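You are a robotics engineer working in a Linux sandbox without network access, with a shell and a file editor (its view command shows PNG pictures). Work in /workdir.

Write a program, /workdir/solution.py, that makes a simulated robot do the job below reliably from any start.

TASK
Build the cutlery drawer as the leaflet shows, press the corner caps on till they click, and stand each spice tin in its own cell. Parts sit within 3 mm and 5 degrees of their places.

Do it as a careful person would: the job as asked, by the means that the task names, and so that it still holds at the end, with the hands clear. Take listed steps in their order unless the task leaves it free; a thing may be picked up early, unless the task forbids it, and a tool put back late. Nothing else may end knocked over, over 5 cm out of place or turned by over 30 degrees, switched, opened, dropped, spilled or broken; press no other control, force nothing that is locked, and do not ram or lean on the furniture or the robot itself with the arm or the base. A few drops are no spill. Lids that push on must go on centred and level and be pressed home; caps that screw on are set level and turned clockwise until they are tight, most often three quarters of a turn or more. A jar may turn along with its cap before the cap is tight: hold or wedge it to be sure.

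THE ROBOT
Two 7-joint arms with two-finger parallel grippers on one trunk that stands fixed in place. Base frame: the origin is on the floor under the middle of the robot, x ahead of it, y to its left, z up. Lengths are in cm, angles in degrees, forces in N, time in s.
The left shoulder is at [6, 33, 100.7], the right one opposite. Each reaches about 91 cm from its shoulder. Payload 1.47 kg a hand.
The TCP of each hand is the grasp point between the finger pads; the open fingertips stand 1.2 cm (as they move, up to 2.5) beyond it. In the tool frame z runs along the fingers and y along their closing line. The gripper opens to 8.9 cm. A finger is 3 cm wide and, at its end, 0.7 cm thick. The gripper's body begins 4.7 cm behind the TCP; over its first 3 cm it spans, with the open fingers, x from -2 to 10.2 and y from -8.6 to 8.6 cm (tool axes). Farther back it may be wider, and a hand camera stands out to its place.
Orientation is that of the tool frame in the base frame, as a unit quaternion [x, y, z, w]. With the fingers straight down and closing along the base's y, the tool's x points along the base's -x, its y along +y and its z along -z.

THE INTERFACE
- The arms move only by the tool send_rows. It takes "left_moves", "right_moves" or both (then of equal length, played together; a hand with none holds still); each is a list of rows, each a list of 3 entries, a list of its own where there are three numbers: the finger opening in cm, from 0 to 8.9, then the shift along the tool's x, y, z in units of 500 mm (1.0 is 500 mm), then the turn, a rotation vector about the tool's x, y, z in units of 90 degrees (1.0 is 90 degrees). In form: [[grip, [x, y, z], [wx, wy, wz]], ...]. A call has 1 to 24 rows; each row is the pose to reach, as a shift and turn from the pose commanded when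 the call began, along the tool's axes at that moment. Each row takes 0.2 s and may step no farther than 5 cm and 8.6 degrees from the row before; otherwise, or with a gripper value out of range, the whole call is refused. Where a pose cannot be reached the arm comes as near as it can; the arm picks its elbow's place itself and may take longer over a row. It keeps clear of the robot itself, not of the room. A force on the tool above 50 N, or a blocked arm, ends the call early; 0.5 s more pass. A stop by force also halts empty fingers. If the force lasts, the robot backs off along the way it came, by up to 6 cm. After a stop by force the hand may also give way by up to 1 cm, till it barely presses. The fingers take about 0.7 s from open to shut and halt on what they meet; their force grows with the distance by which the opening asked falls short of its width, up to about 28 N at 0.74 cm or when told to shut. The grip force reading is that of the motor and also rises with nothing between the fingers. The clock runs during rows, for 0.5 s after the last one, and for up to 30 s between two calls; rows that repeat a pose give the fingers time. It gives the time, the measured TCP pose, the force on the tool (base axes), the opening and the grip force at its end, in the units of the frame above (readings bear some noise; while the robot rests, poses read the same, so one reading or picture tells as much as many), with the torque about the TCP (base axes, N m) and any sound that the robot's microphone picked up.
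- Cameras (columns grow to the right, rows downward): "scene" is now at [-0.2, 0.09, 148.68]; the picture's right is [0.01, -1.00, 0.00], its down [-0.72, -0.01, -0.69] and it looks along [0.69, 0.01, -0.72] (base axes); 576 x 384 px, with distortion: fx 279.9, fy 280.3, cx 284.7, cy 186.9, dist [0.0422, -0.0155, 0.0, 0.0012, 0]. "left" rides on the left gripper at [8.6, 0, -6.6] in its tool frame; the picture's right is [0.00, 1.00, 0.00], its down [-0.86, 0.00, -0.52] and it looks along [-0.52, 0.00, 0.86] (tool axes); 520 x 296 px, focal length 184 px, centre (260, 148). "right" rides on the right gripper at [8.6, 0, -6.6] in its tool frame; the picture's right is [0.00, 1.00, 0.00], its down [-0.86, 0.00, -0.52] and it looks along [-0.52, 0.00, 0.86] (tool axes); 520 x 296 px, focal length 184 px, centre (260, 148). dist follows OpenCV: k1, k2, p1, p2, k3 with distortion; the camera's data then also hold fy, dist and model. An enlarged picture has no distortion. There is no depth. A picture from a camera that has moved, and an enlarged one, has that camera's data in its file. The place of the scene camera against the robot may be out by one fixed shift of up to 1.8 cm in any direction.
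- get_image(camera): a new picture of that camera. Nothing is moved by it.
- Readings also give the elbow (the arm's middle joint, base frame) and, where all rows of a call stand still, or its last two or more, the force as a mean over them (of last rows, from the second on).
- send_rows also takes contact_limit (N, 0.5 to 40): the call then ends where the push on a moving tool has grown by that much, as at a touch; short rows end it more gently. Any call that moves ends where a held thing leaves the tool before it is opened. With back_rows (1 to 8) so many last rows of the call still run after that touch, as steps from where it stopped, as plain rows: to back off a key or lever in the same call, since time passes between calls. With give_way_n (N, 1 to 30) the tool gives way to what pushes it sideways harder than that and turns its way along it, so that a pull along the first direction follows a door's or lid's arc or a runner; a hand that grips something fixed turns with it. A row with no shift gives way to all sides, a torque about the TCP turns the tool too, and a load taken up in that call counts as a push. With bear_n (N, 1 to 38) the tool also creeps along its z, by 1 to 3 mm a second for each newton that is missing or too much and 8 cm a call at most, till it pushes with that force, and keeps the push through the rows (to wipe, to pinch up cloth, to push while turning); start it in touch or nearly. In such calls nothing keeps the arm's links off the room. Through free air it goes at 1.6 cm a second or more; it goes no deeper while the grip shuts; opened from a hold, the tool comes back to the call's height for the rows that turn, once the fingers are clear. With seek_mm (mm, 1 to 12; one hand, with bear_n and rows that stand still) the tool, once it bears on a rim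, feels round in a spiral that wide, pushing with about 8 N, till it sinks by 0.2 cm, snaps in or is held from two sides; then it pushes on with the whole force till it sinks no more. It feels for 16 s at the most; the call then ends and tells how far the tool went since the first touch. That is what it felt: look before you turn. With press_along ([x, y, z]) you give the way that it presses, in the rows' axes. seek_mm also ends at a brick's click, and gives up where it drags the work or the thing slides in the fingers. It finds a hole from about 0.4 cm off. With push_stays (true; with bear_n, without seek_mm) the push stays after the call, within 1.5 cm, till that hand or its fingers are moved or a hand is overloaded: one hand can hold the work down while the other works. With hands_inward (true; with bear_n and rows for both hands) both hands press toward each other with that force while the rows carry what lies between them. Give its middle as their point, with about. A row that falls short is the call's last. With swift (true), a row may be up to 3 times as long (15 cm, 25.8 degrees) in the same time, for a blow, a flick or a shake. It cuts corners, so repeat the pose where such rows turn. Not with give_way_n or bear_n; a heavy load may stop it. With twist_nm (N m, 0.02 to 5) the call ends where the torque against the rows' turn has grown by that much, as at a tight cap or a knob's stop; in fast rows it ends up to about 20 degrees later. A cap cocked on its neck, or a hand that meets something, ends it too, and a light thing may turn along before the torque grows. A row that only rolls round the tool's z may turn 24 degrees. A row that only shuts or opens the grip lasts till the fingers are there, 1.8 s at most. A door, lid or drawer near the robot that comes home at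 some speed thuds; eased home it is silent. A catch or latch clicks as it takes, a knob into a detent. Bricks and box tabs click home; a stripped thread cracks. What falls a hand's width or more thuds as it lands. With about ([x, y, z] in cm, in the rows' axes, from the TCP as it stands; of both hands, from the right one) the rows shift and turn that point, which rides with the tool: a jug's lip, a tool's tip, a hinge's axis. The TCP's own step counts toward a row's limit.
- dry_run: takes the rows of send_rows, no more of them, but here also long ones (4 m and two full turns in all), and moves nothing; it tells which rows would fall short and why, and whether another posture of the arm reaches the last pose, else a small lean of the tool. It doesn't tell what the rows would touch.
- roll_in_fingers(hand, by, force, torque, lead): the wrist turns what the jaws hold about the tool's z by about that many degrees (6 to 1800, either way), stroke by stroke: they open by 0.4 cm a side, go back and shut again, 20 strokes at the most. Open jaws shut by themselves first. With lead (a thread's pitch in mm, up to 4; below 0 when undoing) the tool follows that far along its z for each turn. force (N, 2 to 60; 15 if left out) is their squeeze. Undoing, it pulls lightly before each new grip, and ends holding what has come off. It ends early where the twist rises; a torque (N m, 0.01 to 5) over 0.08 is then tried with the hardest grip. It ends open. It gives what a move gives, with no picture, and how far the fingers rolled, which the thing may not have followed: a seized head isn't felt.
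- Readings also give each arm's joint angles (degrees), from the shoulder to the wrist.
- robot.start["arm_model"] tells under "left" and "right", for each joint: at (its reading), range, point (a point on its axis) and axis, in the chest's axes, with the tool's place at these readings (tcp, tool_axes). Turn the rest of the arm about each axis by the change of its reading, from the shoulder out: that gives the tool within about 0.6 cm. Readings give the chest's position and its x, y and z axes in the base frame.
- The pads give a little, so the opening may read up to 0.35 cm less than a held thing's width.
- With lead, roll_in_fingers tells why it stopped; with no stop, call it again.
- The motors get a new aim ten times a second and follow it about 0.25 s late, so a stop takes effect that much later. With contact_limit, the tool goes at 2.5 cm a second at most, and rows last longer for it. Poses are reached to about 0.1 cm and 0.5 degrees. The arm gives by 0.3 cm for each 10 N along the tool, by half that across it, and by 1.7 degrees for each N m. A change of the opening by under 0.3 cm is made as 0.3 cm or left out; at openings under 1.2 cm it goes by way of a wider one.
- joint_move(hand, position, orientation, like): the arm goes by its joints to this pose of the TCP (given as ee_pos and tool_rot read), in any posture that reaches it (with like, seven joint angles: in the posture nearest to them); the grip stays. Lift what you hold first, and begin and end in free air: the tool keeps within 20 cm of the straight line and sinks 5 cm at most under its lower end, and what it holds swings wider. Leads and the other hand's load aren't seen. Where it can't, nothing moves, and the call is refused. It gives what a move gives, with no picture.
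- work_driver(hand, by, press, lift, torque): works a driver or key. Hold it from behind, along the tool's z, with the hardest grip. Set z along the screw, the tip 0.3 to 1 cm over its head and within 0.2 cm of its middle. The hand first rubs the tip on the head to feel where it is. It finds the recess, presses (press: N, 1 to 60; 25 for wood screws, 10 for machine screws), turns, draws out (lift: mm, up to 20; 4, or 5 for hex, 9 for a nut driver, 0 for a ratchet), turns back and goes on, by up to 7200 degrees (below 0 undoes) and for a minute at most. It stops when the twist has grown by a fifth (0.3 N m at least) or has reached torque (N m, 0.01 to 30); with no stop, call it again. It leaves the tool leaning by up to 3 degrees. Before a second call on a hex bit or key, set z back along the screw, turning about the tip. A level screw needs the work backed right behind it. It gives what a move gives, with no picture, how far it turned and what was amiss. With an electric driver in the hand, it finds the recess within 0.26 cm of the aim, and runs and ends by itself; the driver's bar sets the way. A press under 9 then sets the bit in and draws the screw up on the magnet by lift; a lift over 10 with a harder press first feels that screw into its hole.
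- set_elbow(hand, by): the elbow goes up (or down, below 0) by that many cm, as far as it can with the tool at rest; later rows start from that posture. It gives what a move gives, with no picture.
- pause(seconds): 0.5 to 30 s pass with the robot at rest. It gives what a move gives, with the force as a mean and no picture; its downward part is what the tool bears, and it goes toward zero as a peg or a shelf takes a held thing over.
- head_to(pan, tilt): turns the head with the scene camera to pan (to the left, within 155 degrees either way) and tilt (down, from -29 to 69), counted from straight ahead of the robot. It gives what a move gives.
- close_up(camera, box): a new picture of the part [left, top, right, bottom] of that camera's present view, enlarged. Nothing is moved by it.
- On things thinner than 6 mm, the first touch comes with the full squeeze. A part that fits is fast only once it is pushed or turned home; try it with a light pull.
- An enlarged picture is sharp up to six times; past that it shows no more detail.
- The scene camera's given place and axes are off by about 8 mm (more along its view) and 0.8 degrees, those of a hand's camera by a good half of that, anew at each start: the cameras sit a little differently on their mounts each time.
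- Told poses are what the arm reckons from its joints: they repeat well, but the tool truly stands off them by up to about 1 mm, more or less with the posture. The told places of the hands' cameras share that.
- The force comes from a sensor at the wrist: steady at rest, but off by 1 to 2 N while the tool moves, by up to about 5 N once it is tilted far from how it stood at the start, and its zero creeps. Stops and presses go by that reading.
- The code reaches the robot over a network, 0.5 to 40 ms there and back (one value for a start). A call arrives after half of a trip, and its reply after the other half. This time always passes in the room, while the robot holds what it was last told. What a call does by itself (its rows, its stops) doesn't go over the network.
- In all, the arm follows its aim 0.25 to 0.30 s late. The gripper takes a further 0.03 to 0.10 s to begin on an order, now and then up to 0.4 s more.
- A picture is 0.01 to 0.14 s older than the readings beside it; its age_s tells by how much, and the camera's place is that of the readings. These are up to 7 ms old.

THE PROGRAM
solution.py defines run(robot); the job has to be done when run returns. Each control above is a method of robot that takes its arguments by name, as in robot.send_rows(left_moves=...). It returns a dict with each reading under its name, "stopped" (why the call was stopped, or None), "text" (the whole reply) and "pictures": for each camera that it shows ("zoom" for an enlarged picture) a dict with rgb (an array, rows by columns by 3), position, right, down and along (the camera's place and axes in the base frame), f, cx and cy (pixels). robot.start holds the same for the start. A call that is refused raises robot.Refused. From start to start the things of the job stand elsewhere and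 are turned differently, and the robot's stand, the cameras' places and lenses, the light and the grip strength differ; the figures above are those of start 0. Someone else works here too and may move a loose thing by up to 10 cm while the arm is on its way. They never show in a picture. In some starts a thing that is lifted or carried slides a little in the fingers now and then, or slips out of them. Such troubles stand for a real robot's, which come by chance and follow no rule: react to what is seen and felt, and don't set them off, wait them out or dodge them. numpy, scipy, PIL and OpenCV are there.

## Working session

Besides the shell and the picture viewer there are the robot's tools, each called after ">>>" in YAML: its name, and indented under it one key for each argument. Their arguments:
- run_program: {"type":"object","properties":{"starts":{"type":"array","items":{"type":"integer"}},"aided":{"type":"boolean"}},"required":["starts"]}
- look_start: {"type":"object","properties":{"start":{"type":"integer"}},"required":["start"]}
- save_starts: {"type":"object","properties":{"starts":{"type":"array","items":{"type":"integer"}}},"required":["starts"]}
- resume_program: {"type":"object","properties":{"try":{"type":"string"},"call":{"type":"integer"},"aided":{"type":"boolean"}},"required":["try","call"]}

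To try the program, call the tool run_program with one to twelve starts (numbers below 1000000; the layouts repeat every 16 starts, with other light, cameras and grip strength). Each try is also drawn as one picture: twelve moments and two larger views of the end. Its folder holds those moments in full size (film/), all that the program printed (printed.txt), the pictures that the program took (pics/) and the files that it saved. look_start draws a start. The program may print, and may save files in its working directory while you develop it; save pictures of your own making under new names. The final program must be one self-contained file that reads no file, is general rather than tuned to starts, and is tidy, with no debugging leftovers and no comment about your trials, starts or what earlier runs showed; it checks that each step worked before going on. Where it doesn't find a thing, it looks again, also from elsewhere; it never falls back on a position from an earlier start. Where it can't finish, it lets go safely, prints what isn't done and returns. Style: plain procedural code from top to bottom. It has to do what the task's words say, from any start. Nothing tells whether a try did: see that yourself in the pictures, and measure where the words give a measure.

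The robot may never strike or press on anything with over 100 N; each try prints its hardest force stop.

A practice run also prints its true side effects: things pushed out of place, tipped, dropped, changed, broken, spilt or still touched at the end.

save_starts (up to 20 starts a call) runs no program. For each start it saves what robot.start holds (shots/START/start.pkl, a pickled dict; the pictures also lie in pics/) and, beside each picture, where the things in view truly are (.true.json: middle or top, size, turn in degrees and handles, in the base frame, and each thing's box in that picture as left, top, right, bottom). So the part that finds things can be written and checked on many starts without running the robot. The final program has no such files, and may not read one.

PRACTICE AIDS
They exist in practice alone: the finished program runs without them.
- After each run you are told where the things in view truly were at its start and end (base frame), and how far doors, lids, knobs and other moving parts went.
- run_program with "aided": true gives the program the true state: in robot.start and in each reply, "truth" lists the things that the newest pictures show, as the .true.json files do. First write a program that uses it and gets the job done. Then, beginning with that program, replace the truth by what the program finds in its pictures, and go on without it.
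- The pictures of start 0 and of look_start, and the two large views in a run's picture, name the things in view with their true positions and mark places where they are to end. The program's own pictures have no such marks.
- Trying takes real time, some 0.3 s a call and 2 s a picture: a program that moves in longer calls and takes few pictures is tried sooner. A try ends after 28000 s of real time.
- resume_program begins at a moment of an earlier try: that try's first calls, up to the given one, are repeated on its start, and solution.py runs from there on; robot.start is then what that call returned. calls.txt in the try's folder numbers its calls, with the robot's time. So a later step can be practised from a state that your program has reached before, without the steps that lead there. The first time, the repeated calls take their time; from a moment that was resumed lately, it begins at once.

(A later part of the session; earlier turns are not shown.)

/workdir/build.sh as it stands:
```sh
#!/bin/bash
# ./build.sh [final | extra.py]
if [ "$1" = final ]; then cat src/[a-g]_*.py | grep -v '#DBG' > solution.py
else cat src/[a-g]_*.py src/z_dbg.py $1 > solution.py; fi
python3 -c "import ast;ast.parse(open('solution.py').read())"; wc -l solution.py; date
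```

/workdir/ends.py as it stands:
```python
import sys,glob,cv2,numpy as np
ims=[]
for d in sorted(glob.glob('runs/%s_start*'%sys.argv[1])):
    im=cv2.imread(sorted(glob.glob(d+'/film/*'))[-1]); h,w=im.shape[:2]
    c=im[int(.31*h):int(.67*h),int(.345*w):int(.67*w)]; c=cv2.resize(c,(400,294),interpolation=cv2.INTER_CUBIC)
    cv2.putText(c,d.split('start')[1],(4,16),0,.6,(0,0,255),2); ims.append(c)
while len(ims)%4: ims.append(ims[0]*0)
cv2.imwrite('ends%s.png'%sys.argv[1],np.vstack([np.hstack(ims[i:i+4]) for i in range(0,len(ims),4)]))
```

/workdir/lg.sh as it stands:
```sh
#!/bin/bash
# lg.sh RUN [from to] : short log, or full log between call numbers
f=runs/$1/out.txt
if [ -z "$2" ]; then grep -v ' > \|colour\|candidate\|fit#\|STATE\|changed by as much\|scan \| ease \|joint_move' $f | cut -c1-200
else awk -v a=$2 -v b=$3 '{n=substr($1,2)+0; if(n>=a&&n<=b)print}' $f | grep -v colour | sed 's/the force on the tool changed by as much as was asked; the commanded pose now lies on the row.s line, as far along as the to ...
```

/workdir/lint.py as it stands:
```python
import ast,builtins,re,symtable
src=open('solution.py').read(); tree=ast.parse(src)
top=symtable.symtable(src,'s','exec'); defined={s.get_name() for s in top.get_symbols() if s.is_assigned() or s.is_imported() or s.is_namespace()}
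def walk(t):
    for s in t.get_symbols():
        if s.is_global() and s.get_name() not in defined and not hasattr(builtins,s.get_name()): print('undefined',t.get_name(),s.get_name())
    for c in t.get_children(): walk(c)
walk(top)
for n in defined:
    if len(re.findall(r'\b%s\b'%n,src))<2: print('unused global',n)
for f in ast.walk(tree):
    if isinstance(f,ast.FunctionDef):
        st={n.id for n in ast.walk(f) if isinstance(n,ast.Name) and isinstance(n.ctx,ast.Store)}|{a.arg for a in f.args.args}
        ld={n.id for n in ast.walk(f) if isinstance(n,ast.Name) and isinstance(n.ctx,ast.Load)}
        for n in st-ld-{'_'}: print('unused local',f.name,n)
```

>>> run_program:
  starts: [32,33,34,35,36,37,38,39,40,41,42,47]

```text
start 32: the program ran to its end; ended at 1203 s after 947 calls; force stops 0; side effects: none; picture: runs/031_start32/film.png
truly, at the start (base frame, cm): drawer floor middle [68.7, -1.2, 76.5], turned -91.0 degrees; corner post middle [59.1, 36.0, 77.4], turned -67.0 degrees; corner post middle [63.7, 38.9, 77.4], turned -88.0 degrees; corner post middle [70.5, 38.6, 77.4], turned -84.0 degrees; corner post middle [90.9, 38.1, 77.4], turned -55.0 degrees; long drawer wall middle [69.5, 20.2, 77.4], turned 0.0 degrees; short drawer wall middle [69.5, 28.2, 77.4], turned 0.0 degrees; long drawer wall middle [69.5, 24.2, 77.4], turned 0.0 degrees; short drawer wall middle [69.5, 32.2, 77.4], turned 0.0 degrees; oak cross rail middle [69.5, -22.2, 77.4], turned 0.0 degrees; oak divider middle [69.5, -26.2, 77.4], turned 0.0 degrees; oak divider middle [69.5, -30.2, 77.4], turned 0.0 degrees; oak divider middle [69.5, -34.2, 77.4], turned 0.0 degrees; paprika tin middle [74.3, -44.8, 78.0], turned -82.0 degrees; turmeric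 tin middle [63.7, -47.9, 78.0], turned -92.0 degrees; pepper tin middle [57.0, -44.3, 78.0], turned -86.0 degrees
truly, at the end (base frame, cm): drawer floor middle [64.9, -1.0, 76.5], turned -81.0 degrees; corner post middle [54.8, -17.8, 79.0], turned 9.0 degrees; corner post middle [50.2, 11.9, 79.0], turned -82.0 degrees; corner post middle [79.5, -14.0, 79.0], turned 99.0 degrees; corner post middle [75.0, 15.7, 79.0], turned -170.0 degrees; long drawer wall middle [77.3, 0.9, 78.6], turned -81.0 degrees; short drawer wall middle [67.2, -15.9, 78.6], turned 9.0 degrees; long drawer wall middle [52.5, -3.0, 78.6], turned -81.0 degrees; short drawer wall middle [62.6, 13.8, 78.6], turned 9.0 degrees; oak cross rail middle [71.6, 0.0, 78.6], turned 99.0 degrees; oak divider middle [63.7, 6.4, 78.6], turned 9.0 degrees; oak divider middle [66.1, -8.4, 78.6], turned 9.0 degrees; oak divider middle [64.9, -1.1, 78.6], turned 9.0 degrees; paprika tin middle [72.8, 11.6, 79.6], turned -87.0 degrees; turmeric tin middle [73.9, 4.0, 79.6], turned -99.0 degrees; basil tin middle [75.0, -3.2, 79.6], turned -65.0 degrees
back right post: it slipped out of the fingers
back right cap: it slipped out of the fingers
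back right cap: it slipped out of the fingers
The drawer is built and filled.

start 33: the program ran to its end; ended at 1408 s after 1020 calls; force stops 0; side effects: none; picture: runs/031_start33/film.png
truly, at the start (base frame, cm): drawer floor middle [69.3, -1.0, 76.5], turned -80.0 degrees; corner post middle [52.4, 39.1, 77.4], turned -96.0 degrees; corner post middle [53.0, 32.1, 77.4], turned -124.0 degrees; corner post middle [63.3, 37.8, 77.4], turned -122.0 degrees; corner post middle [69.6, 38.6, 77.4], turned -68.0 degrees; long drawer wall middle [69.5, 20.2, 77.4], turned 0.0 degrees; short drawer wall middle [69.5, 28.2, 77.4], turned 0.0 degrees; long drawer wall middle [69.5, 24.2, 77.4], turned 0.0 degrees; short drawer wall middle [70.1, 32.2, 77.4], turned -1.0 degrees; oak cross rail middle [69.5, -22.2, 77.4], turned 0.0 degrees; oak divider middle [69.5, -26.2, 77.4], turned 0.0 degrees; oak divider middle [69.5, -30.2, 77.4], turned 0.0 degrees; oak divider middle [69.7, -34.2, 77.4], turned -1.0 degrees; paprika tin middle [74.5, -46.9, 78.0], turned -68.0 degrees; turmeric tin middle [57.6, -41.7, 78.0], turned -65.0 degrees; basil tin middle [87.1, -31.1, 78.0], turned -79.0 degrees
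truly, at the end (base frame, cm): drawer floor middle [64.8, -1.0, 76.5], turned -81.0 degrees; corner post middle [50.0, 11.9, 79.0], turned -81.0 degrees; corner post middle [74.8, 15.8, 79.0], turned -170.0 degrees; corner post middle [79.6, -13.9, 79.0], turned 99.0 degrees; corner post middle [54.8, -17.8, 79.0], turned 9.0 degrees; long drawer wall middle [77.2, 1.0, 78.6], turned -81.0 degrees; short drawer wall middle [67.3, -15.9, 78.6], turned 9.0 degrees; long drawer wall middle [52.4, -3.1, 78.6], turned -81.0 degrees; short drawer wall middle [62.4, 13.9, 78.6], turned 9.0 degrees; oak cross rail middle [71.5, 0.1, 78.6], turned 99.0 degrees; oak divider middle [63.6, 6.4, 78.6], turned 9.0 degrees; oak divider middle [66.0, -8.5, 78.6], turned 9.0 degrees; oak divider middle [64.9, -1.0, 78.6], turned 9.0 degrees; paprika tin middle [72.7, 11.5, 79.6], turned -57.0 degrees; turmeric tin middle [73.8, 4.3, 79.6], turned -80.0 degrees; basil tin middle [75.0, -3.2, 79.6], turned -101.0 degrees
left divider: the divider has slid in the fingers
left divider: it does not go in
middle divider: the divider has slid in the fingers
The drawer is built and filled.

start 34: the program ran to its end; ended at 1290 s after 953 calls; force stops 0; side effects: none; picture: runs/031_start34/film.png
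truly, at the start (base frame, cm): drawer floor middle [68.3, -1.5, 76.5], turned -90.0 degrees; corner post middle [54.9, 36.2, 77.4], turned -82.0 degrees; corner post middle [61.9, 36.8, 77.4], turned -87.0 degrees; corner post middle [74.8, 37.2, 77.4], turned -84.0 degrees; corner post middle [80.3, 36.8, 77.4], turned -111.0 degrees; long drawer wall middle [69.5, 20.2, 77.4], turned 0.0 degrees; short drawer wall middle [69.5, 28.2, 77.4], turned 0.0 degrees; long drawer wall middle [69.5, 24.2, 77.4], turned 0.0 degrees; short drawer wall middle [69.5, 32.2, 77.4], turned 0.0 degrees; oak cross rail middle [69.5, -22.2, 77.4], turned 0.0 degrees; oak divider middle [69.5, -26.2, 77.4], turned 0.0 degrees; oak divider middle [69.5, -30.2, 77.4], turned 0.0 degrees; oak divider middle [69.5, -34.2, 77.4], turned 0.0 degrees; paprika tin middle [75.2, -41.3, 78.0], turned -94.0 degrees; turmeric tin middle [56.5, -44.5, 78.0], turned -106.0 degrees; basil tin middle [88.3, -36.1, 78.0], turned -73.0 degrees
truly, at the end (base frame, cm): drawer floor middle [65.0, -1.1, 76.5], turned -81.0 degrees; corner post middle [54.8, -17.8, 79.0], turned 9.0 degrees; corner post middle [75.0, 15.6, 79.0], turned -171.0 degrees; corner post middle [50.3, 11.8, 79.0], turned -81.0 degrees; corner post middle [79.6, -14.1, 79.0], turned 99.0 degrees; long drawer wall middle [52.6, -3.0, 78.6], turned -81.0 degrees; short drawer wall middle [62.7, 13.7, 78.6], turned 9.0 degrees; long drawer wall middle [77.3, 0.7, 78.6], turned -81.0 degrees; short drawer wall middle [67.2, -15.9, 78.6], turned 9.0 degrees; oak cross rail middle [71.7, -0.1, 78.6], turned 99.0 degrees; oak divider middle [63.8, 6.3, 78.6], turned 9.0 degrees; oak divider middle [66.1, -8.6, 78.6], turned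 9.0 degrees; oak divider middle [65.0, -1.1, 78.6], turned 9.0 degrees; paprika tin middle [72.7, 11.6, 79.6], turned -85.0 degrees; turmeric tin middle [73.9, 4.2, 79.6], turned -122.0 degrees; basil tin middle [75.1, -3.3, 79.6], turned -32.0 degrees
right wall: the short wall has slid in the fingers
pepper tin: it slipped out of the fingers
The drawer is built and filled.

start 35: the program ran to its end; ended at 1163 s after 863 calls; force stops 0; side effects: none; picture: runs/031_start35/film.png
truly, at the start (base frame, cm): drawer floor middle [65.8, -1.4, 76.5], turned -87.0 degrees; corner post middle [53.5, 31.8, 77.4], turned -58.0 degrees; corner post middle [65.6, 38.0, 77.4], turned -78.0 degrees; corner post middle [76.9, 36.6, 77.4], turned -112.0 degrees; corner post middle [84.7, 38.4, 77.4], turned -114.0 degrees; long drawer wall middle [69.5, 20.2, 77.4], turned 0.0 degrees; short drawer wall middle [69.5, 28.2, 77.4], turned 0.0 degrees; long drawer wall middle [69.5, 24.2, 77.4], turned 0.0 degrees; short drawer wall middle [69.5, 32.2, 77.4], turned 0.0 degrees; oak cross rail middle [69.5, -22.2, 77.4], turned 0.0 degrees; oak divider middle [69.5, -26.2, 77.4], turned 0.0 degrees; oak divider middle [69.5, -30.2, 77.4], turned 0.0 degrees; oak divider middle [69.5, -34.2, 77.4], turned 0.0 degrees; paprika tin middle [71.5, -44.0, 78.0], turned -89.0 degrees; turmeric tin middle [56.0, -42.8, 78.0], turned -114.0 degrees; basil tin middle [78.5, -40.3, 78.0], turned -109.0 degrees
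truly, at the end (base frame, cm): drawer floor middle [64.9, -1.1, 76.5], turned -81.0 degrees; corner post middle [50.3, 11.9, 79.0], turned -81.0 degrees; corner post middle [54.8, -17.8, 79.0], turned 9.0 degrees; corner post middle [79.6, -14.1, 79.0], turned 98.0 degrees; corner post middle [75.1, 15.7, 79.0], turned -170.0 degrees; long drawer wall middle [77.4, 0.7, 78.6], turned -81.0 degrees; short drawer wall middle [67.3, -15.9, 78.6], turned 9.0 degrees; long drawer wall middle [52.6, -3.0, 78.6], turned -81.0 degrees; short drawer wall middle [62.8, 13.8, 78.6], turned 8.0 degrees; oak cross rail middle [71.8, -0.1, 78.6], turned 99.0 degrees; oak divider middle [63.9, 6.3, 78.6], turned 8.0 degrees; oak divider middle [66.2, -8.5, 78.6], turned 8.0 degrees; oak divider middle [65.0, -1.1, 78.6], turned 8.0 degrees; paprika tin middle [72.8, 11.4, 79.6], turned -78.0 degrees; turmeric tin middle [73.9, 4.1, 79.6], turned -136.0 degrees; basil tin middle [75.1, -3.4, 79.6], turned -103.0 degrees
The drawer is built and filled.

start 36: the program ran to its end; ended at 1294 s after 969 calls; force stops 0; side effects: none; picture: runs/031_start36/film.png
truly, at the start (base frame, cm): drawer floor middle [66.4, -0.8, 76.5], turned -84.0 degrees; corner post middle [53.7, 30.9, 77.4], turned -54.0 degrees; corner post middle [54.0, 36.7, 77.4], turned -86.0 degrees; corner post middle [72.3, 37.5, 77.4], turned -93.0 degrees; corner post middle [92.4, 29.8, 77.4], turned -123.0 degrees; long drawer wall middle [69.5, 20.2, 77.4], turned 0.0 degrees; short drawer wall middle [69.5, 28.2, 77.4], turned 0.0 degrees; long drawer wall middle [69.5, 24.2, 77.4], turned 0.0 degrees; short drawer wall middle [69.5, 32.2, 77.4], turned 0.0 degrees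; oak cross rail middle [69.5, -22.2, 77.4], turned 0.0 degrees; oak divider middle [69.5, -26.2, 77.4], turned 0.0 degrees; oak divider middle [69.5, -30.2, 77.4], turned 0.0 degrees; oak divider middle [69.5, -34.2, 77.4], turned 0.0 degrees; paprika tin middle [74.3, -41.2, 78.0], turned -88.0 degrees; turmeric tin middle [58.4, -41.7, 78.0], turned -107.0 degrees; basil tin middle [90.7, -39.8, 78.0], turned -99.0 degrees
truly, at the end (base frame, cm): drawer floor middle [64.9, -0.9, 76.5], turned -81.0 degrees; corner post middle [54.8, -17.7, 79.0], turned 9.0 degrees; corner post middle [50.1, 12.0, 79.0], turned -81.0 degrees; corner post middle [79.5, -13.9, 79.0], turned 99.0 degrees; corner post middle [74.9, 15.8, 79.0], turned -171.0 degrees; long drawer wall middle [77.2, 1.0, 78.6], turned -81.0 degrees; short drawer wall middle [67.2, -15.8, 78.6], turned 9.0 degrees; long drawer wall middle [52.4, -2.8, 78.6], turned -81.0 degrees; short drawer wall middle [62.5, 13.9, 78.6], turned 9.0 degrees; oak cross rail middle [71.6, 0.1, 78.6], turned 99.0 degrees; oak divider middle [63.8, 6.5, 78.6], turned 9.0 degrees; oak divider middle [64.9, -0.9, 78.6], turned 9.0 degrees; oak divider middle [66.1, -8.4, 78.6], turned 9.0 degrees; paprika tin middle [72.7, 11.7, 79.6], turned -82.0 degrees; turmeric tin middle [73.9, 4.3, 79.6], turned -127.0 degrees; basil tin middle [75.0, -3.2, 79.6], turned -121.0 degrees
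back right post: it slipped out of the fingers
middle divider: the divider has slid in the fingers
right divider: the divider has slid in the fingers
The drawer is built and filled.

start 37: the program ran to its end; ended at 1098 s after 852 calls; force stops 0; side effects: none; picture: runs/031_start37/film.png
truly, at the start (base frame, cm): drawer floor middle [69.4, -0.5, 76.5], turned -87.0 degrees; corner post middle [53.5, 35.6, 77.4], turned -76.0 degrees; corner post middle [60.5, 37.8, 77.4], turned -97.0 degrees; corner post middle [65.7, 37.6, 77.4], turned -115.0 degrees; corner post middle [87.9, 35.9, 77.4], turned -78.0 degrees; long drawer wall middle [69.5, 20.2, 77.4], turned 0.0 degrees; short drawer wall middle [69.5, 28.2, 77.4], turned 0.0 degrees; long drawer wall middle [69.5, 24.2, 77.4], turned 0.0 degrees; short drawer wall middle [69.5, 32.2, 77.4], turned 0.0 degrees; oak cross rail middle [69.5, -22.2, 77.4], turned 0.0 degrees; oak divider middle [69.5, -26.2, 77.4], turned 0.0 degrees; oak divider middle [69.5, -30.2, 77.4], turned 0.0 degrees; oak divider middle [69.5, -34.2, 77.4], turned 0.0 degrees; paprika tin middle [74.5, -44.6, 78.0], turned -88.0 degrees; turmeric tin middle [53.7, -43.5, 78.0], turned -87.0 degrees; basil tin middle [89.8, -33.6, 78.0], turned -102.0 degrees
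truly, at the end (base frame, cm): drawer floor middle [64.8, -1.0, 76.5], turned -81.0 degrees; corner post middle [54.7, -17.7, 79.0], turned 9.0 degrees; corner post middle [50.1, 11.9, 79.0], turned -81.0 degrees; corner post middle [79.5, -14.0, 79.0], turned 98.0 degrees; corner post middle [74.9, 15.7, 79.0], turned -172.0 degrees; long drawer wall middle [77.3, 0.8, 78.6], turned -81.0 degrees; short drawer wall middle [67.0, -15.9, 78.6], turned 9.0 degrees; long drawer wall middle [52.4, -2.9, 78.6], turned -81.0 degrees; short drawer wall middle [62.6, 13.8, 78.6], turned 9.0 degrees; oak cross rail middle [71.6, 0.0, 78.6], turned 99.0 degrees; oak divider middle [63.7, 6.4, 78.6], turned 9.0 degrees; oak divider middle [64.8, -1.0, 78.6], turned 9.0 degrees; oak divider middle [66.0, -8.4, 78.6], turned 8.0 degrees; paprika tin middle [72.8, 11.5, 79.6], turned -82.0 degrees; turmeric tin middle [74.0, 4.0, 79.6], turned -106.0 degrees; basil tin middle [75.0, -3.3, 79.6], turned -122.0 degrees
The drawer is built and filled.

start 38: the program ran to its end; ended at 1127 s after 870 calls; force stops 0; side effects: none; picture: runs/031_start38/film.png
truly, at the start (base frame, cm): drawer floor middle [68.2, -1.2, 76.5], turned -89.0 degrees; corner post middle [52.9, 34.0, 77.4], turned -109.0 degrees; corner post middle [58.5, 36.5, 77.4], turned -62.0 degrees; corner post middle [75.4, 37.5, 77.4], turned -93.0 degrees; corner post middle [87.3, 35.1, 77.4], turned -65.0 degrees; long drawer wall middle [69.5, 20.2, 77.4], turned 0.0 degrees; short drawer wall middle [69.5, 28.2, 77.4], turned 0.0 degrees; long drawer wall middle [69.5, 24.2, 77.4], turned 0.0 degrees; short drawer wall middle [69.5, 32.2, 77.4], turned 0.0 degrees;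 oak cross rail middle [69.5, -22.2, 77.4], turned 0.0 degrees; oak divider middle [69.5, -26.2, 77.4], turned 0.0 degrees; oak divider middle [69.5, -30.2, 77.4], turned 0.0 degrees; oak divider middle [69.5, -34.2, 77.4], turned 0.0 degrees; paprika tin middle [72.2, -43.9, 78.0], turned -83.0 degrees; turmeric tin middle [55.5, -43.4, 78.0], turned -125.0 degrees; basil tin middle [88.0, -31.3, 78.0], turned -91.0 degrees
truly, at the end (base frame, cm): drawer floor middle [64.7, -1.0, 76.5], turned -81.0 degrees; corner post middle [50.0, 11.9, 79.0], turned -80.0 degrees; corner post middle [54.6, -17.8, 79.0], turned 8.0 degrees; corner post middle [79.3, -13.9, 79.0], turned 99.0 degrees; corner post middle [74.7, 15.7, 79.0], turned -171.0 degrees; long drawer wall middle [77.0, 1.0, 78.6], turned -81.0 degrees; short drawer wall middle [67.0, -15.9, 78.6], turned 9.0 degrees; long drawer wall middle [52.3, -2.9, 78.6], turned -81.0 degrees; short drawer wall middle [62.3, 13.8, 78.6], turned 9.0 degrees; oak cross rail middle [71.4, 0.1, 78.6], turned 99.0 degrees; oak divider middle [63.5, 6.4, 78.6], turned 9.0 degrees; oak divider middle [64.7, -0.9, 78.6], turned 9.0 degrees; oak divider middle [65.9, -8.4, 78.6], turned 9.0 degrees; paprika tin middle [72.5, 11.7, 79.6], turned -86.0 degrees; turmeric tin middle [73.7, 4.2, 79.6], turned -149.0 degrees; basil tin middle [74.8, -3.2, 79.6], turned -111.0 degrees
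The drawer is built and filled.

start 39: the program ran to its end; ended at 1295 s after 966 calls; force stops 0; side effects: none; picture: runs/031_start39/film.png
truly, at the start (base frame, cm): drawer floor middle [68.3, -2.4, 76.5], turned -88.0 degrees; corner post middle [52.6, 34.6, 77.4], turned -75.0 degrees; corner post middle [65.6, 38.8, 77.4], turned -116.0 degrees; corner post middle [75.6, 37.6, 77.4], turned -80.0 degrees; corner post middle [84.8, 37.4, 77.4], turned -74.0 degrees; long drawer wall middle [69.5, 20.2, 77.4], turned 0.0 degrees; short drawer wall middle [69.5, 28.2, 77.4], turned 0.0 degrees; long drawer wall middle [69.5, 24.2, 77.4], turned 0.0 degrees; short drawer wall middle [69.5, 32.2, 77.4], turned 0.0 degrees; oak cross rail middle [69.5, -22.2, 77.4], turned 0.0 degrees; oak divider middle [69.5, -26.2, 77.4], turned 0.0 degrees; oak divider middle [69.5, -30.2, 77.4], turned 0.0 degrees; oak divider middle [69.5, -34.2, 77.4], turned 0.0 degrees; paprika tin middle [73.9, -41.8, 78.0], turned -87.0 degrees; turmeric tin middle [58.4, -42.6, 78.0], turned -114.0 degrees; basil tin middle [91.5, -34.9, 78.0], turned -112.0 degrees
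truly, at the end (base frame, cm): drawer floor middle [64.8, -1.0, 76.5], turned -81.0 degrees; corner post middle [54.9, -17.8, 79.0], turned 9.0 degrees; corner post middle [79.6, -13.8, 79.0], turned 99.0 degrees; corner post middle [50.1, 11.9, 79.0], turned -80.0 degrees; corner post middle [74.7, 15.9, 79.0], turned -170.0 degrees; long drawer wall middle [77.2, 1.1, 78.6], turned -81.0 degrees; short drawer wall middle [67.3, -15.8, 78.6], turned 9.0 degrees; long drawer wall middle [52.5, -3.0, 78.6], turned -81.0 degrees; short drawer wall middle [62.5, 13.8, 78.6], turned 9.0 degrees; oak cross rail middle [71.6, 0.1, 78.6], turned 99.0 degrees; oak divider middle [63.7, 6.4, 78.6], turned 9.0 degrees; oak divider middle [64.9, -1.0, 78.6], turned 9.0 degrees; oak divider middle [66.1, -8.4, 78.6], turned 10.0 degrees; paprika tin middle [72.7, 11.7, 79.6], turned -70.0 degrees; turmeric tin middle [73.8, 4.3, 79.6], turned -126.0 degrees; basil tin middle [75.2, -3.2, 79.6], turned 132.0 degrees
left wall: the short wall has slid in the fingers
left wall: it slipped out of the fingers
basil tin: it slipped out of the fingers
The drawer is built and filled.

start 40: the program ran to its end; ended at 1145 s after 880 calls; force stops 0; side effects: none; picture: runs/031_start40/film.png
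truly, at the start (base frame, cm): drawer floor middle [68.0, -1.0, 76.5], turned -93.0 degrees; corner post middle [54.1, 35.1, 77.4], turned -118.0 degrees; corner post middle [65.7, 38.7, 77.4], turned -95.0 degrees; corner post middle [70.8, 38.4, 77.4], turned -76.0 degrees; corner post middle [86.1, 35.2, 77.4], turned -116.0 degrees; long drawer wall middle [69.5, 20.2, 77.4], turned 0.0 degrees; short drawer wall middle [69.5, 28.2, 77.4], turned 0.0 degrees; long drawer wall middle [69.5, 24.2, 77.4], turned 0.0 degrees; short drawer wall middle [69.5, 32.2, 77.4], turned 0.0 degrees; oak cross rail middle [69.5, -22.2, 77.4], turned 0.0 degrees; oak divider middle [69.5, -26.2, 77.4], turned 0.0 degrees; oak divider middle [69.5, -30.2, 77.4], turned 0.0 degrees; oak divider middle [70.1, -34.2, 77.4], turned 1.0 degrees; paprika tin middle [73.3, -40.1, 78.0], turned -94.0 degrees; turmeric tin middle [56.7, -46.1, 78.0], turned -111.0 degrees; basil tin middle [85.7, -44.9, 78.0], turned -74.0 degrees
truly, at the end (base frame, cm): drawer floor middle [64.9, -1.2, 76.5], turned -82.0 degrees; corner post middle [50.2, 11.8, 79.0], turned -82.0 degrees; corner post middle [79.4, -14.2, 79.0], turned 99.0 degrees; corner post middle [54.7, -17.9, 79.0], turned 7.0 degrees; corner post middle [75.0, 15.5, 79.0], turned -172.0 degrees; long drawer wall middle [77.2, 0.7, 78.6], turned -81.0 degrees; short drawer wall middle [67.0, -16.1, 78.6], turned 8.0 degrees; long drawer wall middle [52.5, -3.0, 78.6], turned -81.0 degrees; short drawer wall middle [62.6, 13.6, 78.6], turned 9.0 degrees; oak cross rail middle [71.6, -0.2, 78.6], turned 99.0 degrees; oak divider middle [63.7, 6.2, 78.6], turned 9.0 degrees; oak divider middle [64.9, -1.2, 78.6], turned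 8.0 degrees; oak divider middle [66.0, -8.6, 78.6], turned 9.0 degrees; paprika tin middle [72.8, 11.4, 79.6], turned -103.0 degrees; turmeric tin middle [73.9, 3.9, 79.6], turned -116.0 degrees; basil tin middle [75.0, -3.5, 79.6], turned -48.0 degrees
The drawer is built and filled.

start 41: the program ran to its end; ended at 1160 s after 881 calls; force stops 0; side effects: none; picture: runs/031_start41/film.png
truly, at the start (base frame, cm): drawer floor middle [68.4, -1.4, 76.5], turned -89.0 degrees; corner post middle [54.2, 38.0, 77.4], turned -71.0 degrees; corner post middle [65.7, 37.6, 77.4], turned -104.0 degrees; corner post middle [71.6, 37.8, 77.4], turned -73.0 degrees; corner post middle [91.8, 24.8, 77.4], turned -58.0 degrees; long drawer wall middle [69.5, 20.2, 77.4], turned 0.0 degrees; short drawer wall middle [69.5, 28.2, 77.4], turned 0.0 degrees; long drawer wall middle [69.5, 24.2, 77.4], turned 0.0 degrees; short drawer wall middle [69.5, 32.2, 77.4], turned 0.0 degrees; oak cross rail middle [69.5, -22.2, 77.4], turned 0.0 degrees; oak divider middle [69.5, -26.2, 77.4], turned 0.0 degrees; oak divider middle [69.5, -30.2, 77.4], turned 0.0 degrees; oak divider middle [69.5, -34.2, 77.4], turned 0.0 degrees; paprika tin middle [74.6, -41.8, 78.0], turned -111.0 degrees; turmeric tin middle [58.7, -41.6, 78.0], turned -83.0 degrees; basil tin middle [85.5, -41.9, 78.0], turned -123.0 degrees
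truly, at the end (base frame, cm): drawer floor middle [64.7, -1.1, 76.5], turned -81.0 degrees; corner post middle [50.1, 11.9, 79.0], turned -81.0 degrees; corner post middle [79.2, -14.1, 79.0], turned 98.0 degrees; corner post middle [54.5, -17.8, 79.0], turned 8.0 degrees; corner post middle [74.8, 15.6, 79.0], turned -171.0 degrees; long drawer wall middle [77.0, 0.7, 78.6], turned -82.0 degrees; short drawer wall middle [62.4, 13.7, 78.6], turned 8.0 degrees; long drawer wall middle [52.3, -3.0, 78.6], turned -81.0 degrees; short drawer wall middle [66.9, -16.0, 78.6], turned 8.0 degrees; oak cross rail middle [71.4, -0.1, 78.6], turned 99.0 degrees; oak divider middle [63.5, 6.3, 78.6], turned 9.0 degrees; oak divider middle [64.6, -1.1, 78.6], turned 9.0 degrees; oak divider middle [65.8, -8.6, 78.6], turned 8.0 degrees; paprika tin middle [72.6, 11.4, 79.6], turned -115.0 degrees; turmeric tin middle [73.6, 3.9, 79.6], turned -98.0 degrees; basil tin middle [74.8, -3.3, 79.6], turned -97.0 degrees
drawing the floor near: the drawer is not where it was
The drawer is built and filled.

start 42: the program ran to its end; ended at 1284 s after 969 calls; force stops 0; side effects: none; picture: runs/031_start42/film.png
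truly, at the start (base frame, cm): drawer floor middle [65.0, 0.1, 76.5], turned -91.0 degrees; corner post middle [56.5, 37.8, 77.4], turned -108.0 degrees; corner post middle [65.2, 37.0, 77.4], turned -96.0 degrees; corner post middle [75.8, 38.1, 77.4], turned -76.0 degrees; corner post middle [87.5, 38.7, 77.4], turned -60.0 degrees; long drawer wall middle [69.5, 20.2, 77.4], turned 0.0 degrees; short drawer wall middle [69.5, 28.2, 77.4], turned 0.0 degrees; long drawer wall middle [69.5, 24.2, 77.4], turned 0.0 degrees; short drawer wall middle [69.5, 32.2, 77.4], turned 0.0 degrees; oak cross rail middle [69.5, -22.2, 77.4], turned 0.0 degrees; oak divider middle [69.5, -26.2, 77.4], turned 0.0 degrees; oak divider middle [68.7, -30.2, 77.4], turned -1.0 degrees; oak divider middle [69.5, -34.2, 77.4], turned 0.0 degrees; paprika tin middle [74.5, -44.0, 78.0], turned -78.0 degrees; turmeric tin middle [56.2, -46.6, 78.0], turned -73.0 degrees; basil tin middle [85.5, -45.2, 78.0], turned -86.0 degrees
truly, at the end (base frame, cm): drawer floor middle [64.8, -1.1, 76.5], turned -81.0 degrees; corner post middle [50.2, 11.9, 79.0], turned -82.0 degrees; corner post middle [79.4, -14.0, 79.0], turned 99.0 degrees; corner post middle [54.7, -17.8, 79.0], turned 9.0 degrees; corner post middle [74.8, 15.7, 79.0], turned -170.0 degrees; long drawer wall middle [77.1, 0.9, 78.6], turned -81.0 degrees; short drawer wall middle [67.1, -15.9, 78.6], turned 9.0 degrees; long drawer wall middle [52.4, -2.9, 78.6], turned -81.0 degrees; short drawer wall middle [62.5, 13.8, 78.6], turned 9.0 degrees; oak cross rail middle [71.5, 0.0, 78.6], turned 99.0 degrees; oak divider middle [64.8, -1.0, 78.6], turned 9.0 degrees; oak divider middle [65.9, -8.4, 78.6], turned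 9.0 degrees; oak divider middle [63.6, 6.4, 78.6], turned 9.0 degrees; paprika tin middle [72.6, 11.5, 79.6], turned -85.0 degrees; turmeric tin middle [73.8, 4.2, 79.6], turned -87.0 degrees; basil tin middle [75.0, -3.2, 79.6], turned -52.0 degrees
front right post: it slipped out of the fingers
turmeric tin: it slipped out of the fingers
pepper tin: it slipped out of the fingers
The drawer is built and filled.

start 47: the program ran to its end; ended at 1314 s after 963 calls; force stops 0; side effects: none; picture: runs/031_start47/film.png
truly, at the start (base frame, cm): drawer floor middle [68.5, -0.7, 76.5], turned -82.0 degrees; corner post middle [56.1, 38.8, 77.4], turned -77.0 degrees; corner post middle [68.6, 38.0, 77.4], turned -103.0 degrees; corner post middle [77.2, 37.3, 77.4], turned -96.0 degrees; corner post middle [84.7, 30.9, 77.4], turned -105.0 degrees; long drawer wall middle [69.5, 20.2, 77.4], turned 0.0 degrees; short drawer wall middle [69.5, 28.2, 77.4], turned 0.0 degrees; long drawer wall middle [69.5, 24.2, 77.4], turned 0.0 degrees; short drawer wall middle [69.5, 32.2, 77.4], turned 0.0 degrees; oak cross rail middle [69.5, -22.2, 77.4], turned 0.0 degrees; oak divider middle [69.5, -26.2, 77.4], turned 0.0 degrees; oak divider middle [69.5, -30.2, 77.4], turned 0.0 degrees; oak divider middle [69.5, -34.2, 77.4], turned 0.0 degrees; paprika tin middle [72.4, -43.4, 78.0], turned -107.0 degrees; turmeric tin middle [57.6, -43.7, 78.0], turned -77.0 degrees; basil tin middle [84.8, -44.2, 78.0], turned -111.0 degrees
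truly, at the end (base frame, cm): drawer floor middle [64.9, -1.0, 76.5], turned -81.0 degrees; corner post middle [54.9, -17.8, 79.0], turned 9.0 degrees; corner post middle [79.6, -13.9, 79.0], turned 97.0 degrees; corner post middle [50.2, 11.8, 79.0], turned -81.0 degrees; corner post middle [74.9, 15.8, 79.0], turned -171.0 degrees; long drawer wall middle [77.3, 1.0, 78.6], turned -81.0 degrees; short drawer wall middle [67.3, -15.8, 78.6], turned 9.0 degrees; long drawer wall middle [52.5, -3.0, 78.6], turned -81.0 degrees; short drawer wall middle [62.5, 13.8, 78.6], turned 9.0 degrees; oak cross rail middle [71.7, 0.0, 78.6], turned 99.0 degrees; oak divider middle [66.2, -8.4, 78.6], turned 9.0 degrees; oak divider middle [65.0, -1.0, 78.6], turned 9.0 degrees; oak divider middle [63.7, 6.4, 78.6], turned 9.0 degrees; paprika tin middle [72.7, 11.6, 79.6], turned -101.0 degrees; turmeric tin middle [73.9, 4.2, 79.6], turned -97.0 degrees; basil tin middle [74.9, -3.3, 79.6], turned -110.0 degrees
front right cap: it slipped out of the fingers
front right cap: it does not go all the way down
The drawer is built and filled.
```

```bash
cd /workdir; rm -rf src_good031; cp -r src src_good031; for d in runs/031_start*; do echo -n "${d#*start}:$(grep -c 'heard: .*snap' $d/out.txt)/$(grep -o "heard[^']*" $d/out.txt | grep -vc snap) "; done; echo; python3 ends.py 031; grep -E "SLID|SETBACK.*(slid|go )" runs/031*/out.txt | cut -c10-130
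```

```text
32:4/0 33:4/0 34:4/0 35:4/0 36:4/0 37:4/0 38:4/0 39:4/0 40:4/0 41:4/0 42:4/0 47:4/0 
start33/out.txt:[596 770s] SLID divider 1.47 1.00
start33/out.txt:[596 770s] SETBACK left divider the divider has slid in the fingers
start33/out.txt:[663 882s] SETBACK left divider it does not go in
start33/out.txt:[766 1046s] SLID divider 1.24 1.00
start33/out.txt:[766 1046s] SETBACK middle divider the divider has slid in the fingers
start33/out.txt:[891 1218s] SLID paprika 0.51 0.89
start34/out.txt:[335 432s] SLID short wall 1.99 1.00
start34/out.txt:[335 432s] SETBACK right wall the short wall has slid in the fingers
start35/out.txt:[259 343s] SLID long wall 0.52 0.88
start35/out.txt:[734 971s] SLID paprika 0.70 1.00
start36/out.txt:[274 352s] SLID post 0.36 0.92
start36/out.txt:[681 879s] SLID divider 1.53 1.00
start36/out.txt:[681 879s] SETBACK middle divider the divider has slid in the fingers
start36/out.txt:[761 992s] SLID divider 1.43 1.00
start36/out.txt:[761 992s] SETBACK right divider the divider has slid in the fingers
start36/out.txt:[906 1198s] SLID basil 0.50 1.00
start38/out.txt:[385 483s] SLID short wall 0.68 1.00
start38/out.txt:[776 991s] SLID turmeric 0.41 0.98
start38/out.txt:[791 1007s] SLID turmeric 0.60 1.00
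start39/out.txt:[398 506s] SLID short wall 0.92 1.00
start39/out.txt:[398 506s] SETBACK left wall the short wall has slid in the fingers
start47/out.txt:[536 732s] SETBACK front right cap it does not go all the way down
```

View /workdir/ends031.png

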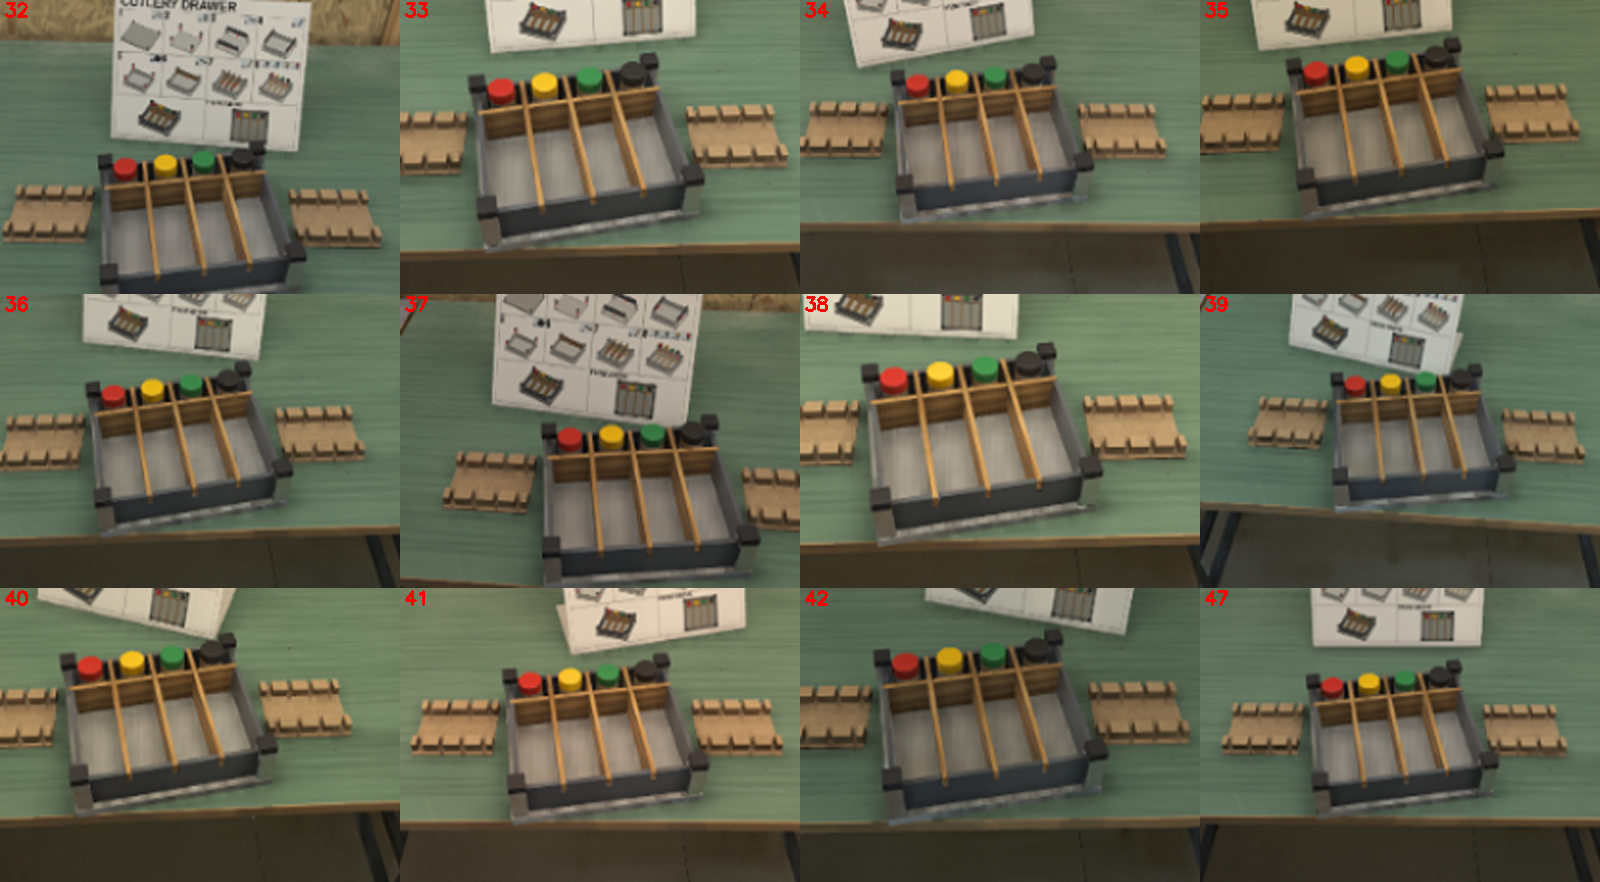

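```bash
cd /workdir; ./lg.sh 031_start33 600 663 | grep -v " > \|fit#\|STATE\|TOUCH" | cut -c1-130; echo; ./lg.sh 031_start47 478 575 | grep -v " > \|fit#\|STATE\|TOUCH\|press\|joint_move\|picked" | cut -c1-140
```

```text
[601 780s] set_down 1.90 [ 0.3 -1.3 -0.4]
[603 785s] set_down 1.88 [ 0.8 -1.1 0.6]
[616 804s] STRAY#112 rough divider [ 69.63 -26.17 77.39] up [-0.02 -0.01 1. ] yaw -0 S 1.69 [1.96 1.84] None
[624 819s] STRAY#113 close divider [ 69.7 -26.16 77.48] up [-0. 0. 1.] yaw -0 S 1.68 [1.96 1.83] None
[624 819s] plan divider (69.70 -26.16 74.34 y-0.1) 5.29 right [1.61 0. 5.79] [-0.12 36. 0. ] [ 9.18 36. -0. ] True
[631 829s] picked divider 0.81 27.6
[635 837s] hold divider -0.22 1.00
[640 840s] lined up [ 0.02 -0.02 0.07 0.17 -0.23 -0.06]
[641 841s] ease 6.54 [ 0.28 -0.15 0. ] [0.02 0.04 0.01] [ 0.01 -0.03] 0
[642 842s] ease 6.01 [ 0.08 -0.11 0.4 ] [0.03 0.06 0.02] [ 0.02 -0.03] 0
[643 843s] ease 5.85 [-0.05 -0.3 0.2 ] [0.04 0.01 0.03] [-0.06 -0.03] 0
[644 844s] ease 5.64 [-0.03 -0.2 0.3 ] [0.04 0.03 0.02] [-0.06 -0.04] 0
[645 846s] ease 5.47 [ 0.18 -0.13 0.3 ] [0.02 0.05 0.02] [-0.04 -0.04] 0
[646 847s] ease 4.75 [ 0.46 -0.28 -0. ] [0.04 0.05 0.02] [-0. -0.04] 0
[647 848s] ease 4.13 [0.02 0.1 0.1 ] [0. 0.02 0. ] [-0.01 -0.02] 0
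[648 850s] ease 3.55 [-0.03 -0.2 1.6 ] [-0.01 -0.1 -0.03] [ 0.03 -0.03] 0
[649 851s] ease 3.32 [-0.79 -0.48 4.6 ] [-0.05 -0.37 -0.06] [0.04 0.01] 0
[650 855s] ease 2.87 [-2.04 -0.08 0.3 ] [-0.01 0.11 -0.04] [-0.1 -0.03] 1
[652 857s] ease 2.84 [-0.69 0.11 1.7 ] [ 0. 0. -0.02] [-0.13 -0.02] 0
[653 858s] ease 2.77 [-2.67 -0.89 4.4 ] [-0.01 -0.08 -0.02] [-0.17 -0.02] 0
[654 862s] ease 2.48 [-0.25 -0.26 -0. ] [ 0.02 -0.03 0.01] [-0.19 -0.01] 1
[655 863s] ease 2.38 [ 0.15 -0.33 -0.1 ] [0.05 0. 0.04] [-0.25 0.03] 0
[656 864s] ease 1.94 [0.31 0.05 0.2 ] [0.01 0.05 0. ] [-0.23 0.03] 0
[657 865s] ease 1.72 [0.33 0.15 0.3 ] [-0.01 0.04 -0.01] [-0.2 0.04] 0
[658 866s] ease 1.52 [-0. -0. 0.6] [0.01 0.06 0. ] [-0.19 0.02] 0
[659 868s] ease 1.45 [0.84 0.17 1.5 ] [ 0. 0.08 -0.03] [-0.19 0.02] 0
[660 869s] ease 0.70 [3.1 0.41 4.7 ] [ 0.03 0.4 -0.01] [-0.14 -0.02] 0
[661 873s] ease 0.55 [1.52 0.67 1.7 ] [-0.02 0.26 0.01] [-0.11 -0.03] 1
[662 877s] ease 0.57 [ 1.26 -1.01 1.4 ] [0.02 0.2 0.06] [-0.01 0.05] 2
[663 882s] ease 0.50 [0.44 0.23 0.9 ] [0.07 0.16 0.03] [ 0.12 -0.03] 3
[663 882s] SETBACK left divider it does not go in

[488 652s] STRAY#92 close cap [60.2 39.75 75.5 ] up [ 1. -0.02 0.01] yaw 7 S 1.29 [2.04 2.04] None
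[488 652s] MOVE cap 0 0 20.20 left w 2.70 [58.8 41.89 77.37] [123.13 -30. -0. ] -> [69. 45. 74.] up [0. 0. 1.] [30. 60. 0.]
[498 683s] set_down -0.05 [-0.2 -0.4 1.1]
[516 704s] STRAY#93 close cap [68.9 44.97 74.75] up [ 0.02 -0.03 1. ] yaw 120 S 2.22 [2.87 2.87] None
[516 704s] plan cap (68.90 44.97 74.00 y119.5) 1.90 left [ 0.34 -0. 3.14] [-60.48 20. 0. ] [-81.08 20. 0. ] True
[526 724s] hold cap 0.07 1.00
[529 724s] locate front right post [ 0.01 0.05 -0.07 -0.01 0. -0.9 ] 1.00 None
[532 727s] lined up [-0.04 -0.08 0.03 0.12 0.14 0.29]
[533 729s] ease 0.84 [-0.17 -0.48 -0.1 ] [ 0.06 -0.01 -0.02] [-0.07 -0.11] 0
[534 730s] ease 0.64 [-0.18 0.13 -0.1 ] [-0.02 -0.02 0.01] [-0.07 -0.09] 0
[535 732s] set_down 0.51 [-0.4 0.5 1.2]
[536 732s] hold cap 0.07 1.00
[536 732s] SETBACK front right cap it does not go all the way down
[543 748s] set_down 0.28 [0.2 0. 1. ]
[557 771s] STRAY#100 rough cap [68.98 44.98 74.77] up [-0.07 -0.07 1. ] yaw 120 S 3.07 [3.7 3.7] None
[569 783s] STRAY#101 close cap [68.87 44.97 74.9 ] up [ 0.06 -0.05 1. ] yaw -150 S 2.27 [2.91 2.91] None
[569 783s] plan cap (68.87 44.97 74.00 y-150.5) 1.90 left [ 0.42 -0. 3.18] [29.5 25. -0. ] [ 8.89 25. 0. ] True
```

```bash
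cd /workdir && ./build.sh final && python3 lint.py; awk 'length>120' solution.py | wc -l; grep -n -i -E "dbg|pickle|open\(|truth|imwrite|trial|earlier" solution.py; echo ---; grep -n "#" solution.py | cut -c1-125; grep -n "print(" solution.py; cp solution.py final_v1.py
```

```text
1859 solution.py
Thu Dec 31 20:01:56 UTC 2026
unused global run
0
---
15:# ---------------------------------------------------------------- poses
77:# ---------------------------------------------------------------- the kit
188:# ---------------------------------------------------------------- the hand
220:# ---------------------------------------------------------------- pictures
221:# A picture holds rgb, f, centre (in array coordinates), camera (its pose) and fingers (the pose
222:# and boxes of the gripper that took it). A solid is such a pair of a pose and boxes.
224:ROUNDING = 0.1      # how far a seen edge may lie from the model's sharp one
361:# ---------------------------------------------------------------- moving the arms
363:CRUISE = 18.5       # TCP height over the table at which a hand clears everything
364:REACH = 64.3        # from the shoulder to the wrist
365:state = {}          # the robot, its latest readings and all that has been found out so far
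570:# ---------------------------------------------------------------- finding things
571:# A thing is a dict with its kind and pose. state["loose"] lists those that wait on the table,
572:# state["built"] holds those in the drawer by name, with poses in the frame of its floor.
824:# ---------------------------------------------------------------- finding a part in any pose
825:# Many poses are tried: the part's silhouette has to lie, in all views, on edges that no known thing explains.
1059:# ---------------------------------------------------------------- choosing a grip
1144:# ---------------------------------------------------------------- taking and carrying
1146:IN_PLANE = np.array([1, 0, 1, 0, 1, 0])     # the ways in which a part can slide between the pads
1291:# ---------------------------------------------------------------- standing up a part that has fallen
1294:HAND_OVER = np.array([61, 0, 22])       # where two hands turn a board over, with its height above the table
1512:# ---------------------------------------------------------------- the leaflet's steps
1820:            print(f"{name}: {trouble}")
1822:            print(f"{name}: {trouble}")
1859:    print("Not done: " + ", ".join(step[0] for step in steps) if steps else "The drawer is built and filled.")
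```

```bash
cd /workdir && cmp solution.py final_v1.py && echo same; ls runs | tail -2
```

```text
same
031_start42
031_start47
```

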